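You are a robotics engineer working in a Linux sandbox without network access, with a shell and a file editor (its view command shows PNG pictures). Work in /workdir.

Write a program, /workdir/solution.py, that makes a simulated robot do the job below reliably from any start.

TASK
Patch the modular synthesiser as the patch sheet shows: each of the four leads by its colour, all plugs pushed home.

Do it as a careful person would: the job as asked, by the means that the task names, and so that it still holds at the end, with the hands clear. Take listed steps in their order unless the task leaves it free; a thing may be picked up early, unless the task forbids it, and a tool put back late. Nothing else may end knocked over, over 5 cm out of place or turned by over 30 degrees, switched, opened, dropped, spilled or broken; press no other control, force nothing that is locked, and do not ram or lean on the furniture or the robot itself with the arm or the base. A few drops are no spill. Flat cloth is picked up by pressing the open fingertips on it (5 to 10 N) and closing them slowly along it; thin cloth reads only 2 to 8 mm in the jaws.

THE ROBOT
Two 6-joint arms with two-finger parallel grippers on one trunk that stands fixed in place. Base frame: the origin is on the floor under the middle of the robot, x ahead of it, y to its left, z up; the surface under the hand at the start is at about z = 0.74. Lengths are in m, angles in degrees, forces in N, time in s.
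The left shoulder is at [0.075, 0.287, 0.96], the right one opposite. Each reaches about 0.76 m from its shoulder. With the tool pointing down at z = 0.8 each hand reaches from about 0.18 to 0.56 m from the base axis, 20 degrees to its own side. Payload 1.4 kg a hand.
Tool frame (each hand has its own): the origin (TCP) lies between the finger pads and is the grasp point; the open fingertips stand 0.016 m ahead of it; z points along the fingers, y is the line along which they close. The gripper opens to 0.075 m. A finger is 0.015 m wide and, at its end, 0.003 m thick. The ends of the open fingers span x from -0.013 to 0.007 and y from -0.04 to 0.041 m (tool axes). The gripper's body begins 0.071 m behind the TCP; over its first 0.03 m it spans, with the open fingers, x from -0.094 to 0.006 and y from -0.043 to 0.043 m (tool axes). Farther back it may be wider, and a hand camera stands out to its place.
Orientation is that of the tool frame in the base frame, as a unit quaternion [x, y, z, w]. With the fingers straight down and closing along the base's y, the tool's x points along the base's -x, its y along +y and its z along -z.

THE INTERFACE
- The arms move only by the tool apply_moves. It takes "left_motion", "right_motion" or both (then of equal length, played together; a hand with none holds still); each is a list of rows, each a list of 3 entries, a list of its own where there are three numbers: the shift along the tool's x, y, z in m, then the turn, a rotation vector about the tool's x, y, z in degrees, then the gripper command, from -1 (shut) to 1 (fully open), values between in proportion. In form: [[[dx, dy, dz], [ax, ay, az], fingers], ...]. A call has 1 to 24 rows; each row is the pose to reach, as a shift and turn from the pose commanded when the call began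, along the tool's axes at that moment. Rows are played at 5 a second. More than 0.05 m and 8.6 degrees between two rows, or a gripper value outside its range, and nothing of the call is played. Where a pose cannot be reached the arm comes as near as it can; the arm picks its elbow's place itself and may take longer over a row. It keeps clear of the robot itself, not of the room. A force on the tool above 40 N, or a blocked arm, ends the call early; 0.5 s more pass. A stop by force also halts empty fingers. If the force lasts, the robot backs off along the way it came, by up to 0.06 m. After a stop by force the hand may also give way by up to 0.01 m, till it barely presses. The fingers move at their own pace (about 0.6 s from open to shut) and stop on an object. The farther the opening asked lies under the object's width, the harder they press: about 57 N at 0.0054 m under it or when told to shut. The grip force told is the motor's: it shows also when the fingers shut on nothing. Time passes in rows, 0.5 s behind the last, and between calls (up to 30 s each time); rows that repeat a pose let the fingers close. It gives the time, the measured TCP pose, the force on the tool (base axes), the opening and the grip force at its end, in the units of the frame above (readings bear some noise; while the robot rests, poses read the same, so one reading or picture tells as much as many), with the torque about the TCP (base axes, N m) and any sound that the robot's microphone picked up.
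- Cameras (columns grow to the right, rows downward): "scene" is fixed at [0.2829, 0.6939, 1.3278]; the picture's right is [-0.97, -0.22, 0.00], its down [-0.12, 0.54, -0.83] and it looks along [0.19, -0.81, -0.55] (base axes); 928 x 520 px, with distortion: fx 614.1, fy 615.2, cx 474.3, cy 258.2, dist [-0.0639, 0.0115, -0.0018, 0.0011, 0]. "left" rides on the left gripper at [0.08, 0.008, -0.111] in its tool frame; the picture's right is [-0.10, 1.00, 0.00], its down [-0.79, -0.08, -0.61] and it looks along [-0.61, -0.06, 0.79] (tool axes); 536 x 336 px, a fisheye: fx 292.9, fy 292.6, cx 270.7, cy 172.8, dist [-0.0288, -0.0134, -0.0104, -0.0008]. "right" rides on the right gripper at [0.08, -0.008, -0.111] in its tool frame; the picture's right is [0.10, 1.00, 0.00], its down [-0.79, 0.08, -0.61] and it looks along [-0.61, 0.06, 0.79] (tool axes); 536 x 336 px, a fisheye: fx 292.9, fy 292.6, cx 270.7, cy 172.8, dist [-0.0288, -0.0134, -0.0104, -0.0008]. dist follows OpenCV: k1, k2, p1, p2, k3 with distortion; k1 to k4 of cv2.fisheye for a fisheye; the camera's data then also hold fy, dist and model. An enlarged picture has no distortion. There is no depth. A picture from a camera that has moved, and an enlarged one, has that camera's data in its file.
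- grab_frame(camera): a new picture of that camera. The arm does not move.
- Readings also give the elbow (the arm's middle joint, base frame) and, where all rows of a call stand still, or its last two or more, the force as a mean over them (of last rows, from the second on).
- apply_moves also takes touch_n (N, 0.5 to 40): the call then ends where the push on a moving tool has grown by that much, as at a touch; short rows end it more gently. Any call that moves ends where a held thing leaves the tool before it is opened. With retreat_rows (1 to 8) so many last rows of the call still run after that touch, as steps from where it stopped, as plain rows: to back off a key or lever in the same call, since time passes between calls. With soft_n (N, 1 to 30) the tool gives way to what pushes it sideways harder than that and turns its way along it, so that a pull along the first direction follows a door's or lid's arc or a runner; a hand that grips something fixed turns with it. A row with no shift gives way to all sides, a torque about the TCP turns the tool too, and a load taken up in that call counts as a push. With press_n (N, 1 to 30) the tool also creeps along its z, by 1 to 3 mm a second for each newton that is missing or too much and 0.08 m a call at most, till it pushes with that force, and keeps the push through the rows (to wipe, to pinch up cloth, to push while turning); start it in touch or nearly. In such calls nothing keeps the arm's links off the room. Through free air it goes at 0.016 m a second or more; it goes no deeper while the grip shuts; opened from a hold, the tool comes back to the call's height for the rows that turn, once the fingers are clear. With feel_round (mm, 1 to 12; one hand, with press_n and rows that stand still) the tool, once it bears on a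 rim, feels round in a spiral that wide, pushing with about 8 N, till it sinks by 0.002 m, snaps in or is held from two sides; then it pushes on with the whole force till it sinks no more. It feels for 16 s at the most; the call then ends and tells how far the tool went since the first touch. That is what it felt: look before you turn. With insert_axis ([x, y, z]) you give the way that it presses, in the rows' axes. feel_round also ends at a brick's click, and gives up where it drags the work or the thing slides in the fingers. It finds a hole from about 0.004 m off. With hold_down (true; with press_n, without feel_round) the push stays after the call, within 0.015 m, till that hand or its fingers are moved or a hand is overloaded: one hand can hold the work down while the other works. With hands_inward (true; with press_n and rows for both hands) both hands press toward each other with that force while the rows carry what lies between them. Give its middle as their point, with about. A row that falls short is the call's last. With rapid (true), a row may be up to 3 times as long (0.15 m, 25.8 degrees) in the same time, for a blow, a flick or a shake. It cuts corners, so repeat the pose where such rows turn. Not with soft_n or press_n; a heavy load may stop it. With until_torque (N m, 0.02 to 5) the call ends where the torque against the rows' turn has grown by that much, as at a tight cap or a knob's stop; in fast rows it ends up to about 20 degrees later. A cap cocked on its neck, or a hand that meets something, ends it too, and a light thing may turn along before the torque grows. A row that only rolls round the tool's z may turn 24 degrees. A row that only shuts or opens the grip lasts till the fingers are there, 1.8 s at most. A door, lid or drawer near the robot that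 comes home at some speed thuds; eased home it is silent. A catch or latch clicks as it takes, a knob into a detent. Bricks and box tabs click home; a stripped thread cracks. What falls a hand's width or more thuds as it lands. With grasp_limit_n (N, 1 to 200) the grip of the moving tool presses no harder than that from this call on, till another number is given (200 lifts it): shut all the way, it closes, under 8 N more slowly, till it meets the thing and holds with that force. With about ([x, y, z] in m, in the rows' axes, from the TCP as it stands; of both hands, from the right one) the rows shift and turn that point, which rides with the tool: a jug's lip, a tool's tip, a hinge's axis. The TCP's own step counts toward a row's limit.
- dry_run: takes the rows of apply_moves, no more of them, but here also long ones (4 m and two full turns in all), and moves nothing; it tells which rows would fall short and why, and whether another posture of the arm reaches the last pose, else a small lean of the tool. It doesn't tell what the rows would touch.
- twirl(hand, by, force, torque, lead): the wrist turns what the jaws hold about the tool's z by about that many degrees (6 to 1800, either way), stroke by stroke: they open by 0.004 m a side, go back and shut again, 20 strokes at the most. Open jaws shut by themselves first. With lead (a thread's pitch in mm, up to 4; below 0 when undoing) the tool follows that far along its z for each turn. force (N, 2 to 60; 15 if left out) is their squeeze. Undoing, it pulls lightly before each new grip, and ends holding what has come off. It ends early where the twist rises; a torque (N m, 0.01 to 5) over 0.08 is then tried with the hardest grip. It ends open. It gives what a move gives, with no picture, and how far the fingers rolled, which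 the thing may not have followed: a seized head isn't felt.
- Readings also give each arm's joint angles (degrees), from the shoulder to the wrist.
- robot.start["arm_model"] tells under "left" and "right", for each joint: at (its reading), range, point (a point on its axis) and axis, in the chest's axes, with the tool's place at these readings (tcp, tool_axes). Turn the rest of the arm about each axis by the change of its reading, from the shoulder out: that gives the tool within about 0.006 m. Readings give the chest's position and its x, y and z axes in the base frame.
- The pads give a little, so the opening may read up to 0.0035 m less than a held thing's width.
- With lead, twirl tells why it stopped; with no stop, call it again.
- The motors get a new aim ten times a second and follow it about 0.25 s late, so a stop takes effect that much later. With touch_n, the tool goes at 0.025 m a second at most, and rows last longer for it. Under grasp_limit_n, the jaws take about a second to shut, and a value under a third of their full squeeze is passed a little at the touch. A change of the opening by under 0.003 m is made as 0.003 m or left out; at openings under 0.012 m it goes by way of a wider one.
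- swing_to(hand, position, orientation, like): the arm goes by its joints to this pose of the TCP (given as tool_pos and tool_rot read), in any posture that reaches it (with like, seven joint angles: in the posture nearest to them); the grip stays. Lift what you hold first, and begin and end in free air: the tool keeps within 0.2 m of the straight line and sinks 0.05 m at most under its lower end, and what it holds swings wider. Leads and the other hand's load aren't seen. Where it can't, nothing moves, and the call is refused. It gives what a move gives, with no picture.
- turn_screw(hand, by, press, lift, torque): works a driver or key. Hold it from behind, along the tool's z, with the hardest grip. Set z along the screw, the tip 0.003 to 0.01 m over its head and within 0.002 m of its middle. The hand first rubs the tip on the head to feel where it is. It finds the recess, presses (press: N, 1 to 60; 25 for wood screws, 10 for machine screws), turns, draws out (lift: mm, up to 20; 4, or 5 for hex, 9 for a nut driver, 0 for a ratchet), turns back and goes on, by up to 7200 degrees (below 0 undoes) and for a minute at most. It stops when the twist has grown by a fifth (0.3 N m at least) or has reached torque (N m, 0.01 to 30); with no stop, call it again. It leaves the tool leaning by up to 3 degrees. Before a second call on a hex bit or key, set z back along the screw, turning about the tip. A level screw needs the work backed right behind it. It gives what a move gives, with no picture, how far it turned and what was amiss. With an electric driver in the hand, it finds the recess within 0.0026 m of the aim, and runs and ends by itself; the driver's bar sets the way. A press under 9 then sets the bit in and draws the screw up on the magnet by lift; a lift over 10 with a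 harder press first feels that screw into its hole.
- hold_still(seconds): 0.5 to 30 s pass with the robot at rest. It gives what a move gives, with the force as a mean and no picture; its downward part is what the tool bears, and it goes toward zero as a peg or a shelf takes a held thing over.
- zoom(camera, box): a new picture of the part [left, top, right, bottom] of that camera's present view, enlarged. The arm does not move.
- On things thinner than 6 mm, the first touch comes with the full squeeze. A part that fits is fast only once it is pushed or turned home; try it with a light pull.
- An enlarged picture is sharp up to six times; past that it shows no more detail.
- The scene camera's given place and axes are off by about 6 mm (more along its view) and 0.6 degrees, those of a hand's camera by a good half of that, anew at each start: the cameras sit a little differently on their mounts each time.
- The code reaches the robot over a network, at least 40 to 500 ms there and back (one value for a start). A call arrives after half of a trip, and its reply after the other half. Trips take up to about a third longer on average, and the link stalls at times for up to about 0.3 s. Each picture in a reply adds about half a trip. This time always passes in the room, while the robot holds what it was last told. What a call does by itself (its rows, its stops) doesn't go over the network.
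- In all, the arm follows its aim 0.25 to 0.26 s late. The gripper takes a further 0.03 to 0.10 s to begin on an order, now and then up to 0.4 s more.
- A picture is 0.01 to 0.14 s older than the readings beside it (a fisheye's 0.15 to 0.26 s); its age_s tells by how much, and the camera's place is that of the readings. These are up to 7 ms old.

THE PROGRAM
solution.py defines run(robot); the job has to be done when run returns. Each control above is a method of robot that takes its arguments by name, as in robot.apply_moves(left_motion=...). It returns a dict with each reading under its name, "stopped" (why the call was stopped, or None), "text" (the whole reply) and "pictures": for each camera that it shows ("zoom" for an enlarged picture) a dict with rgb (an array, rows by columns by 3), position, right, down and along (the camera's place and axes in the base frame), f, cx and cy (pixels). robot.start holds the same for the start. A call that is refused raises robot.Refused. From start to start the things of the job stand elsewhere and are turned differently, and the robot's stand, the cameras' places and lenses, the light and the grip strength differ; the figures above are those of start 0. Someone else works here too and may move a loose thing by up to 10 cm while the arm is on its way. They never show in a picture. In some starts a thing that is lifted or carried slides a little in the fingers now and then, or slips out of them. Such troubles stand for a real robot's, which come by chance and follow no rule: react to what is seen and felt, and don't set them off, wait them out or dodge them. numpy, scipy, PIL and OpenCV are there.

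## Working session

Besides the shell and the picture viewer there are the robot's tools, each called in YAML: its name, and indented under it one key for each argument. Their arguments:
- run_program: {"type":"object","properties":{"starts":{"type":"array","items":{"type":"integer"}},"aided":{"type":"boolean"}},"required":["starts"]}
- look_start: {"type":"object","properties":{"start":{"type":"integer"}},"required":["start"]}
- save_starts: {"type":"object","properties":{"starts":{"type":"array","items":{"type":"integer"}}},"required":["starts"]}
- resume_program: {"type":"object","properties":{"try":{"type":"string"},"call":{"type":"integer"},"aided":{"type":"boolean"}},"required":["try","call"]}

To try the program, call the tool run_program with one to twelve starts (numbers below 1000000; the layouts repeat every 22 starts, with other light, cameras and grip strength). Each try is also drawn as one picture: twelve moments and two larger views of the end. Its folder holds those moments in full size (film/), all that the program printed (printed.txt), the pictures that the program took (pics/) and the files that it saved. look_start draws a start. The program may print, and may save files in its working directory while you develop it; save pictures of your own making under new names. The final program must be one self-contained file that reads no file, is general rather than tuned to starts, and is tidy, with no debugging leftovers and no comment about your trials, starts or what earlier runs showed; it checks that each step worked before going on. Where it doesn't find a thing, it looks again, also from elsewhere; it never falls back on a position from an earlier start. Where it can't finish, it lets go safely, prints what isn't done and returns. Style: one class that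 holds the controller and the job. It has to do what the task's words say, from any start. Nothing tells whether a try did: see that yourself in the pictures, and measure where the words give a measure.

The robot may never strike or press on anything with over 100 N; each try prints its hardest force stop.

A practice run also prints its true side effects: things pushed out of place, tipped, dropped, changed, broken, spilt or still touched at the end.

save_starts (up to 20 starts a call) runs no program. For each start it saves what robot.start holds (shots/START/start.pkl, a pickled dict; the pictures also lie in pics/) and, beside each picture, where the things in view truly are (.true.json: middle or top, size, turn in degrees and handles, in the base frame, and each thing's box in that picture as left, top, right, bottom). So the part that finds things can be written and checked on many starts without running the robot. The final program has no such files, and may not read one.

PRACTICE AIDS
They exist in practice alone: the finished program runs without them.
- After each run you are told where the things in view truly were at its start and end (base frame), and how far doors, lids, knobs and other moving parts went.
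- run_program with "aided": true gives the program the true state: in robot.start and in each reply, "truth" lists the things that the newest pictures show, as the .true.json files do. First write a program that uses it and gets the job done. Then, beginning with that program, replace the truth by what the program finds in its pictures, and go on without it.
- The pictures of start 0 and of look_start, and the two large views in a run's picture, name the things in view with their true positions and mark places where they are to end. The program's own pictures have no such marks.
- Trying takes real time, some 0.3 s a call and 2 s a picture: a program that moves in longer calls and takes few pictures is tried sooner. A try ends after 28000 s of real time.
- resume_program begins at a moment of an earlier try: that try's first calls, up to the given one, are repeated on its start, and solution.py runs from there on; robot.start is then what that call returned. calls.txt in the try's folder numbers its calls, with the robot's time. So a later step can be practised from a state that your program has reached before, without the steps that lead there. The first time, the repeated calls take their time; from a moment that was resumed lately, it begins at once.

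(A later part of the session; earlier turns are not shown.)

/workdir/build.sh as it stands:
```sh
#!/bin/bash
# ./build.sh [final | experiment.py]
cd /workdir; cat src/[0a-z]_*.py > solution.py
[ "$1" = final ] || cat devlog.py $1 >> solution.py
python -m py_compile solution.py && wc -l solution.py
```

```bash
cd /workdir && cat src/c_plugs.py; cat sm.py; cat t40.py; cat t72.py
```

```text
# ---------------------------------------------------------------- the fingers

def finger_edges(width):
    """Points on the outline of the two fingertips as their camera sees them, the directions out of it and across both."""
    outer = [[0.005, FINGER_THICKNESS + 0.178 * (FINGERTIP - z), z, 0, 1, 0.178, 1, 0, 0] for z in np.linspace(0.001, 0.015, 20)]
    inner = [[x, 0, FINGERTIP, 0, -1, 0, 0, 0, 1] for x in np.linspace(-0.005, 0.004, 16)]
    end = [[0.006, y, FINGERTIP + 0.0003, 0, 0, 1, 1, 0, 0] for y in np.linspace(0.0012, 0.002, 4)]
    one = np.array(outer + inner + end) + np.eye(9)[1] * width / 2
    return np.split(np.vstack([one, one * np.tile([1, -1, 1], 3)]), 3, axis=1)


def fit_fingers(view, width):
    """The tool's pose in its camera's frame, from the open fingertips; None if they don't stand out."""
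    points, outward, across = finger_edges(width)
    grey = cv2.GaussianBlur(view.rgb.mean(2), (0, 0), 1.5)
    shifts = grid(*[np.arange(-0.015, 0.0151, 0.0006)] * 2, np.arange(-0.024, 0.0241, 0.002))
    inside, outside = (sample(grey, project(view, placed(view.tool, points + gap * outward) + shifts[:, None]))[0][..., 0]
                       for gap in (-0.0007, 0.0007))
    best = shifts[np.argmax(np.clip((outside - inside) / (outside + inside + 10), -0.1, 0.15).sum(1))]

    def outline(trial):
        return placed(trial, points), (outward @ trial[:3, :3].T, across @ trial[:3, :3].T)

    def find_edges(pixels, normals, reach):
        return falling_edges(-np.log(grey + 10), pixels, normals, reach, 0.06)

    pose, seen = fit_outline(view, shifted(view.tool, best), outline, find_edges, (6, 4, 3, 2), [0.01] * 3 + [0.015] * 3)
    return pose if seen.mean() > 0.7 else None


def fit_profile(view, tool):
    """A shut hand's pose in the frame of a camera that sees it from the side, and the pixels that its fingers cover."""
    corners = np.array([[0.0062, 1, -0.02], [0.0062, 1, FINGERTIP], [-0.0052, 1, FINGERTIP], [-0.04, 1, -0.02]])
    corners[:, 1] = 0.0065 * np.sign(inv(tool)[1, 3])
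    points = np.linspace(corners[:-1], corners[1:], 22, axis=1)[:, 3:-3].reshape(-1, 3)
    outward = np.repeat(unit(np.cross([0, 1, 0], np.diff(corners, axis=0))), 16, 0)
    dark = -np.log(cv2.GaussianBlur(view.rgb.max(2), (0, 0), 1.5) + 10)
    shifts = grid(np.arange(-0.012, 0.0121, 0.0005), [0], np.arange(-0.012, 0.0121, 0.0005))
    inside, outside = (sample(dark, project(view, placed(tool, points + gap * outward + shifts[:, None])))[0][..., 0]
                       for gap in (-0.0007, 0.0007))
    guess = tool @ frame(shifts[np.argmax(np.clip(inside - outside, -0.2, 0.4).sum(1))])

    def outline(trial):
        return placed(trial, points), (outward @ trial[:3, :3].T, trial[:3, 1])

    def find_edges(pixels, normals, reach):
        return falling_edges(dark, pixels, normals, reach, 0.06)

    tool, seen = fit_outline(view, guess, outline, find_edges, (6, 4, 3), [0.005, 0.0005, 0.005, 0.001, 0.01, 0.001])
    cover = cv2.fillConvexPoly(np.zeros(dark.shape, np.uint8), project(view, placed(tool, corners)).astype(np.int32), 1)
    return tool if seen.mean() > 0.6 else guess, cv2.dilate(cover, np.ones((9, 9))).astype(np.float32)


# ---------------------------------------------------------------- the plugs

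def tint_of(rgb, colour):
    """About 1 where a picture has a lead's colour, and under a half elsewhere."""
    red, green, blue = np.moveaxis((rgb + 3) / (rgb.sum(-1, keepdims=True) + 9), -1, 0)
    if colour == "red":
        return (red - green - 0.03) / 0.34
    if colour == "yellow":
        return (np.minimum(red, green) - blue - 0.09) / 0.2
    if colour == "green":
        return (green - np.maximum(red + 0.075, blue)) / 0.19
    return (blue - green) / 0.28


def tinted_share(view, points, colour):
    """The share of some points in the camera's frame at which the picture has a lead's colour."""
    return (tint_of(sample(view.rgb, project(view, points))[0], colour) > 0.6).mean()


def falling_edges(field, pixels, normals, reach, least):
    """How far along each normal a field falls most steeply; nan where it hardly falls."""
    half = int(np.ceil(reach))
    span = np.arange(-half - 2, half + 3.0)
    lines = pixels[:, None] + span[:, None] * normals[:, None]
    profile, inside = sample(field, np.stack([lines + k * normals[:, None, ::-1] * [1, -1] for k in (-1, 0, 1)]))
    profile = profile.mean(0)[..., 0]
    fall = profile[:, :-2] - profile[:, 2:]
    best = np.argmax(fall[:, 1:-1], 1) + 1
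    before, at, after = (fall[np.arange(len(best)), best + k] for k in (-1, 0, 1))
    gaps = span[best + 1] + 0.5 * (after - before) / np.maximum(2 * at - before - after, 1e-6)
    return np.where(inside.all((0, 2)) & (at > least) & (at >= np.maximum(before, after)), gaps, np.nan)


def on_plane(view, pixels, plane):
    """Where the rays through these pixels meet a frame's x-y plane, in that frame."""
    eye = inv(plane) @ view.pose
    rays = np.c_[(pixels - view.centre) / view.f, np.ones(len(pixels))] @ eye[:3, :3].T
    return eye[:3, 3] + eye[2, 3] / np.maximum(-rays[:, 2:], 1e-3) * rays


def plug_outline(pose):
    """A plug's coloured outline as a camera at the origin sees it. The pose's x runs from the barrel's face to the cable."""
    axis, face = pose[:3, 0], pose[:3, 3]
    toward = unit((face @ axis) * axis - face)
    sideways = np.cross(axis, toward)
    along, radius, slope = np.tile(PLUG_SIDES, (2, 1)).T[..., None]
    cosine = np.clip((slope * (face @ axis + along) + radius) / -(face @ toward), -0.95, 0.95)
    radial = cosine * toward + np.sqrt(1 - cosine ** 2) * np.repeat([1, -1], len(PLUG_SIDES))[:, None] * sideways
    normals = unit(radial + slope * axis)
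    points = face + along * axis + radius * radial
    rim_along, rim_radius, rim_side, rim_way = np.vstack([PLUG_RIMS, PLUG_RIMS * [1, 1, -1, 1]]).T[..., None]
    near = np.sign(rim_way * (face @ axis + rim_along))
    rim_radial = rim_side / rim_radius * sideways + near * np.sqrt(1 - (rim_side / rim_radius) ** 2) * toward
    return (np.vstack([points, face + rim_along * axis + rim_radius * rim_radial]),
            (np.vstack([normals, rim_way * axis]), np.vstack([points, rim_radial])))


def fit_plug(view, tint, pose, spread, cover=np.zeros((1, 1))):
    """A plug's exact pose in the camera's frame from a near one, and the share of its outline that confirms it."""
    def tints(stretch, slides):
        points = grid(np.linspace(*stretch, 8), [-0.002, 0, 0.002], [0]) + np.multiply.outer(slides, [[1, 0, 0]])
        return np.clip(sample(tint, project(view, placed(pose, points)))[0], 0, 0.7).mean((1, 2))

    slides = np.linspace(-2.5, 2.5, 41) * spread[0]
    contrasts = tints((0.001, 0.005), slides) - tints((-0.008, -0.001), slides)
    pose = pose @ frame([slides[np.argmax(contrasts - 2 * np.abs(slides))], 0, 0])
    field = tint * view.rgb.sum(2)
    level = np.median(sample(field, project(view, placed(pose, grid(np.linspace(0.003, 0.023, 9), [0], [0]))))[0])

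    def find_edges(pixels, normals, reach):
        gaps = falling_edges(field, pixels, normals, reach, 0.08 * max(level, 40))
        return np.where(sample(cover, pixels + normals * np.nan_to_num(gaps)[:, None])[0][:, 0] > 0.5, np.nan, gaps)

    reaches = np.maximum(np.array([0.003, 0.0015, 0.0008, 0.0005]) * view.f / pose[2, 3], 3)
    pose, seen = fit_outline(view, pose, plug_outline, find_edges, reaches, spread)
    pin = sample(tint, project(view, placed(pose, grid(np.linspace(-0.012, -0.005, 8), [0], [0]))))[0]
    in_sight = np.sum(sample(cover, project(view, plug_outline(pose)[0]))[0] < 0.5)
    return pose, seen.sum() / max(in_sight, 24) * ((pin > 0.5).mean() < 0.8)


def fit_held_plug(view, colour, tool, held):
    """A plug's pose in the frame of a tool that is seen from the side; None unless it is near to the one expected."""
    tool, cover = fit_profile(view, tool)
    tint = tint_of(view.rgb, colour)
    for leans in ((0,), (-0.25, 0.25)):
        pose, share = max((fit_plug(view, tint, tool @ nudged(held, [0, 0, deeper, 0, lean, 0], middle_of(held)),
                                    [0.004, 1e-4, 0.003, 1e-4, 0.15, 1e-3], cover)
                           for lean, deeper in product(leans, (0, 0.0035, -0.0035))), key=lambda fit: fit[1])
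        if share > 0.55:
            return inv(tool) @ pose
    return None


def plugs_about(view, colour, plane, extent, headings, lifts, least):
    """The poses of the plugs of a colour that lie about in a plane and show this share of their outline.

    They are sought within an extent of the plane's origin, at these headings in it and lifted so far toward the camera.
    """
    seen_plane = inv(view.pose) @ plane
    glint = int(0.003 * view.f / (inv(seen_plane)[2, 3] + 0.04)) | 1
    tint = cv2.morphologyEx(tint_of(view.rgb, colour), cv2.MORPH_CLOSE, np.ones((glint, glint)))
    marked = np.clip(2 * tint - 0.5, 0, 1) * view.clear
    cells = on_plane(view, np.argwhere(marked > 0.5)[:, ::-1], plane)
    cells = np.unique(np.round(cells[(np.abs(cells[:, :2]) < extent).all(1)] / 0.002), axis=0) * 0.002

    def marks(points):
        return sample(marked, project(view, placed(seen_plane, points)))[0][..., 0]

    cells = cells[marks(cells[:, None] + grid(*[[-0.0025, 0, 0.0025]] * 2, [0])).mean(1) > 0.75][:2000]
    parts = [(grid(np.linspace(-0.011, 0.011, 6), [-0.0033, 0, 0.0033], [0]), 1.0),
             (grid(np.linspace(-0.010, 0.010, 4), [-0.0085, 0.0085], [0]), -0.6),
             (grid([-0.016, -0.02], [-0.003, 0, 0.003], [0]), -0.5),
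             (grid([0.016, 0.02, 0.024], [0], [0]), 0.3),
             (grid([0.017, 0.021], [-0.0055, 0.0055], [0]), -0.3)]
    scores = np.array([sum(weight * marks(cells[:, None] + placed(flat_frame(0, heading), points)).mean(1)
                           for points, weight in parts) for heading in headings])
    plugs = []
    while scores.size and scores.max() > 0.9:
        heading, cell = np.unravel_index(np.argmax(scores), scores.shape)
        scores[:, norm(cells - cells[cell], axis=1) < 0.011] = 0
        guess = seen_plane @ flat_frame(cells[cell], headings[heading]) @ frame([-BARREL_LENGTH / 2, 0, 0])
        fits = [fit_plug(view, tint, shifted(guess, lift * unit(-guess[:3, 3])), [0.003, 0.01, np.ptp(lifts) / 4, 1e-4, 0.15, 0.3])
                for lift in lifts]
        pose, share = max(fits, key=lambda fit: min(fit[1], 0.85))
        whole = sample(view.clear, project(view, placed(pose, [[-0.003, 0, 0], [0.034, 0, 0]])))[0].min() > 0.5
        pose = view.pose @ pose
        if share > least and whole and all(norm(middle_of(pose) - middle_of(other)) > 0.008 for other in plugs):
            plugs.append(pose)
    return plugs


def lying_plugs(view, colour, least):
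    table = frame([0.38, 0, TABLE_Z + BARREL_RADIUS])
    return plugs_about(view, colour, table, [0.25, 0.6], np.arange(0, 360, 10), (0, 0.006, -0.006, 0.012, 0.018), least)


def plug_near(view, colour, plug, otherwise=None):
    """The pose that a fresh view gives for a lying plug."""
    plugs = [other for other in lying_plugs(view, colour, 0.62) if norm(middle_of(other) - middle_of(plug)) < 0.035]
    return min(plugs, key=lambda other: norm(middle_of(other) - middle_of(plug)), default=otherwise)


def room_beside(view, plug):
    """How far to the right and left of a lying plug's axis a finger should go down, so as to miss the plugs beside it."""
    tint = np.max([tint_of(view.rgb, colour) for colour in COLOURS], 0)
    distances = np.arange(0.0065, 0.0205, 0.0005)
    strips = np.array([[grid(np.linspace(0.006, 0.02, 8), side * (distance + np.array([0, 0.002, 0.004])), [0])
                        for distance in distances] for side in (-1, 1)])
    taken = (sample(tint, project(view, placed(inv(view.pose) @ plug, strips)))[0] > 0.5).mean((2, 3)) > 0.8
    edges = np.where(taken, distances, 1).min(1)
    return np.clip((BARREL_RADIUS + edges - FINGER_THICKNESS) / 2, 0.006, PICK_WIDTH / 2)


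def hanging_plug(view, colour, near, reach):
    """The pose of a plug that hangs within some reach of a likely pose; None if none shows there."""
    axis = near[:3, 0]
    sideways = unit(np.cross(view.pose[:3, 3] - near[:3, 3], axis))
    facing = frame(middle_of(near), np.transpose([axis, sideways, np.cross(axis, sideways)]))
    for lean, nearer in grid([0, 0.6, -0.6], reach * np.array([0, 0.3, -0.3, 0.6, -0.6])):
        plane = shifted(facing @ frame(0, turn([0, lean, 0])), nearer * unit(view.pose[:3, 3] - facing[:3, 3]))
        plugs = plugs_about(view, colour, plane, reach, np.arange(-100, 101, 10), (0, 0.012, -0.012), 0.62)
        if plugs:
            return min(plugs, key=lambda plug: norm(middle_of(plug) - middle_of(near)))
    return None


def cable_over(views, colour, plug):
    """Points on the cable over a hanging plug: those where two views show its colour and none shows another."""
    points = middle_of(plug) + grid(*[np.arange(-0.1, 0.1, 0.003)] * 2, np.arange(0.05, 0.18, 0.005))
    votes = np.zeros(len(points))
    for view in views:
        pixels = project(view, placed(inv(view.pose), points))
        tinted = sample(cv2.dilate(tint_of(view.rgb, colour), np.ones((7, 7))), pixels)[0][:, 0] > 0.55
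        votes += np.where(tinted, 1, -9) * (sample(view.clear, pixels)[0][:, 0] > 0.5)
    return points[votes >= 2]


def triangulated(sightings):
    """A plug's pose from views and the poses that they make out, each poor along its line of sight, and how far they disagree."""
    eyes = np.array([view.pose[:3, 3] for view, _ in sightings])
    ends = []
    for along in (0, BARREL_LENGTH):
        points = np.array([placed(plug, [along, 0, 0]) for _, plug in sightings])
        weights = np.array([np.eye(3) - 0.99 * np.outer(ray, ray) for ray in unit(points - eyes)])
        ends.append(np.linalg.solve(weights.sum(0), np.einsum("nij,nj->i", weights, points)))
    axis = unit(ends[1] - ends[0])
    sideways = unit(np.cross(axis, [1, 0, 0]))
    pose = frame(np.mean(ends, 0) - axis * BARREL_LENGTH / 2, np.transpose([axis, sideways, np.cross(axis, sideways)]))
    return pose, norm(np.einsum("nij,nj->ni", weights, points - ends[1]), axis=1).max()


def middle_of(plug):
    return placed(plug, [BARREL_LENGTH / 2, 0, 0])


def clutter_map(views, colour):
    """For each cell of the table map: 0 where the views show bare table or this lead, up to 1 where something else lies."""
    cells = grid(*(np.arange(count) * MAP_CELL for count in MAP_SHAPE), [0]) + MAP_CORNER
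    seen, bare, taken = np.zeros((3, len(cells)), bool)
    for view in views:
        pixels = project(view, placed(inv(view.pose), cells))
        shown = sample(view.clear, pixels)[0][:, 0] > 0.5
        rgb = sample(cv2.GaussianBlur(view.rgb, (0, 0), 2), pixels)[0]
        middle = shown & (np.abs(cells[:, :2] - [0.33, 0]) < [0.07, 0.2]).all(1)
        if middle.sum() < 100:
            continue
        ratio = np.log((rgb + 5) / (np.median(rgb[middle], 0) + 5))
        leads = {name: sample(cv2.dilate(tint_of(view.rgb, name), np.ones((7, 7))), pixels)[0][:, 0] > 0.55 for name in COLOURS}
        bare |= shown & (leads.pop(colour) | (np.ptp(ratio, axis=1) < 0.13) & (np.abs(ratio.mean(1)) < 0.6))
        taken |= shown & np.any(list(leads.values()), 0)
        seen |= shown
    other = ndimage.binary_opening((seen & ~bare).reshape(MAP_SHAPE), np.ones((3, 3)))
    return np.maximum(other | taken.reshape(MAP_SHAPE), 0.2 * ~seen.reshape(MAP_SHAPE))


def map_cells(points):
    return tuple(np.clip(np.rint((points - MAP_CORNER)[:, :2] / MAP_CELL).astype(int), 0, np.array(MAP_SHAPE) - 1).T)


def clutter_about(clutter, plug):
    """How much lies where tilted fingers go down on a plug at this pose."""
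    room = grid(np.arange(-0.028, 0.09, MAP_CELL), np.arange(-0.028, 0.03, MAP_CELL), [0])
    weights = np.where(room[:, 0] < 0.05, 1, 0.3) * np.where(np.abs(room[:, 1]) < 0.021, 1, 0.3)
    return weights @ clutter[map_cells(placed(plug, room))]


def plug_area(plug):
    """Points all over a plug and the first stretch of its cable."""
    return placed(plug, grid(np.arange(-PIN_LENGTH, 0.05, 0.001), [-0.004, 0, 0.004], [0]))


def entries_of(sightings, colour):
    """Where along the synthesiser's front a lead runs in under it, from the middle outward."""
    places = np.arange(-0.1455, 0.146, 0.001)
    line = grid([-0.07], places, [TABLE_Z + 0.002 - PANEL_Z])
    tints = [sample(tint_of(view.rgb, colour) * view.clear, project(view, placed(pose, line)))[0][:, 0] for view, pose in sightings]
    stretches, count = ndimage.label(ndimage.binary_dilation(np.max(tints, 0) > 0.5, iterations=2))
    return sorted((places[stretches == index + 1].mean() for index in range(count)), key=abs)
# summary per run: sm.py RUNPREFIX
import sys,re,glob
for d in sorted(glob.glob(f'/workdir/runs/{sys.argv[1]}*')):
    L=open(d+'/trace.txt').read().split('\n'); print(d.split('/')[-1]); cur=''
    stage='';tilt='';holes=0;F=''
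    for l in L:
        w=l.split()
        if len(w)<2: continue
        if '> patch_lead' in l: col=w[3][0].upper()
        elif '> take_lead' in l:
            if cur: print(cur)
            cur=' %s@%s '%(col,w[0])
        elif '< draw_out False' in l: cur+=' FAST ' 
        elif '> pick ' in l: cur+=w[3][0]+('P' if 'plugging' in l else 'B' if 'best' in l else 'C')
        elif '< pick ' in l or '< regrip' in l: cur+=' ' if 'True' in l else '! '
        elif '> unhook' in l: cur+='UNHOOK@%s '%w[0]
        elif '< draw False' in l: cur+='SNAG@%s '%w[0]
        elif '> catch ' in l: cur+='c'+w[3][0]
        elif '< close_in' in l: cur+=' ' if 'True' in l else '!@%s '%w[0]
        elif '< locate_hanging []' in l: cur+='?@%s '%w[0]
        elif '> retake' in l: cur+='RETAKE '
        elif w[1]=='lean' and w[2]=='False': cur+=' LEAN!@%s '%w[0]
        elif '> regrip' in l: cur+='g'
        elif '> seat' in l: holes=0; n=0; cur+='| %s@%s'%(w[3][0],w[0]); tilt=''
        elif '> find_hole' in l: holes+=1
        elif 'sight' in l and 'true plug' in l and holes==1 and '< find_hole' not in cur[-1:] and not tilt: tilt=l.split('tilt')[1].strip()
        elif '> push_home' in l: cur+=' t%s h%d e%s'%(tilt,holes,w[4]); n=int(w[0]); stage='-'
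        elif w[1]=='mv' and 'snap' in l: stage=str(int(w[0])-n)
        elif '< push_home' in l: cur+=' n%s %s'%(stage,'ok' if 'True' in l else 'NO')
        elif '> let_go' in l: cur+=' .'
        elif '< gap_under' in l: cur+=' g%.1f '%(float(w[3])*1e3) if w[3]!='None' else ' gNone '
        elif w[1]=='!': cur+=' [%s %s] '%(w[0],' '.join(w[2:])[:70]) if ' '.join(w[3:])[:40] not in cur[-90:] else ''
        elif w[1]=='mv' and ('blocked' in l or 'force on' in l.lower() or 'exceed' in l): cur+=' STOP@%s '%w[0]
        if 'INJECT' in l: cur+=' {%s} '%' '.join(w[2:5])
        if '> unplug' in l: cur+='UNPLUG@%s '%w[0]
        if '> lay_down' in l and '> take_lead' not in l: cur+='LAY '
        if 'thud' in l: cur+=' THUD@%s '%w[0]
    print(cur)
exec(open('rv.py').read().split("if __name__")[0])
V=views(sys.argv[1])
for n in V:
    if any(int(a.split('-')[0])<=n<=int(a.split('-')[1]) for a in sys.argv[2:]):
        v=V[n]; print(n,v.hand[0],[(np.round(np.array(t['centre'])*1e3).astype(int).tolist(),t['tilt'],t['yaw']+90) for t in v.truth if t['name']==v.colour+' patch plug'])
# where the case truly stood, by view
import sys,glob,pickle,numpy as np
d=sorted(glob.glob(f'/workdir/runs/{sys.argv[1]}*'))[-1]; V=pickle.load(open(d+'/views.pkl','rb')); last=None
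for v in V:
    for t in v['truth']:
        if t['name']=='modular synthesiser':
            c=np.r_[np.array(t['centre'][:2])*1e3,t['yaw']]
            if last is None or np.abs(c-last).max()>3: print(v['n'],c.round(),end='; '); last=c
print()
```

```bash
cd /workdir && awk 'length>132{print FILENAME": "FNR}' src/*.py; ./build.sh final && (python -m pyflakes solution.py 2>&1 | head); grep -n "open(\|pickle\|truth\|_p(" solution.py; cp solution.py /tmp/final_v37.py; cp -r src src_v37
```

```text
1763 solution.py
python3.13: No module named pyflakes
```

```bash
cd /workdir && cat > /tmp/unused.py <<'EOF'
import ast,collections
t=ast.parse(open('solution.py').read())
use=collections.Counter()
for n in ast.walk(t):
    if isinstance(n,ast.Name) and isinstance(n.ctx,ast.Load): use[n.id]+=1
    if isinstance(n,ast.Attribute) and isinstance(n.ctx,ast.Load): use[n.attr]+=1
for n in ast.walk(t):
    if isinstance(n,ast.FunctionDef):
        if not use[n.name]: print('unused def',n.name)
        loads={m.id for m in ast.walk(n) if isinstance(m,ast.Name) and isinstance(m.ctx,ast.Load)}
        st={m.id for m in ast.walk(n) if isinstance(m,ast.Name) and isinstance(m.ctx,ast.Store)}|{a.arg for a in n.args.args}
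        if st-loads-{'_','self'}: print(n.name,'unused',st-loads-{'_','self'})
for n in t.body:
    if isinstance(n,ast.Assign):
        for m in ast.walk(n.targets[0]):
            if isinstance(m,ast.Name) and not use[m.id]: print('unused const',m.id)
    if isinstance(n,(ast.Import,ast.ImportFrom)):
        for a in n.names:
            if not use[a.asname or a.name]: print('unused import',a.name)
EOF
python /tmp/unused.py
```

```text
unused def __init__
```

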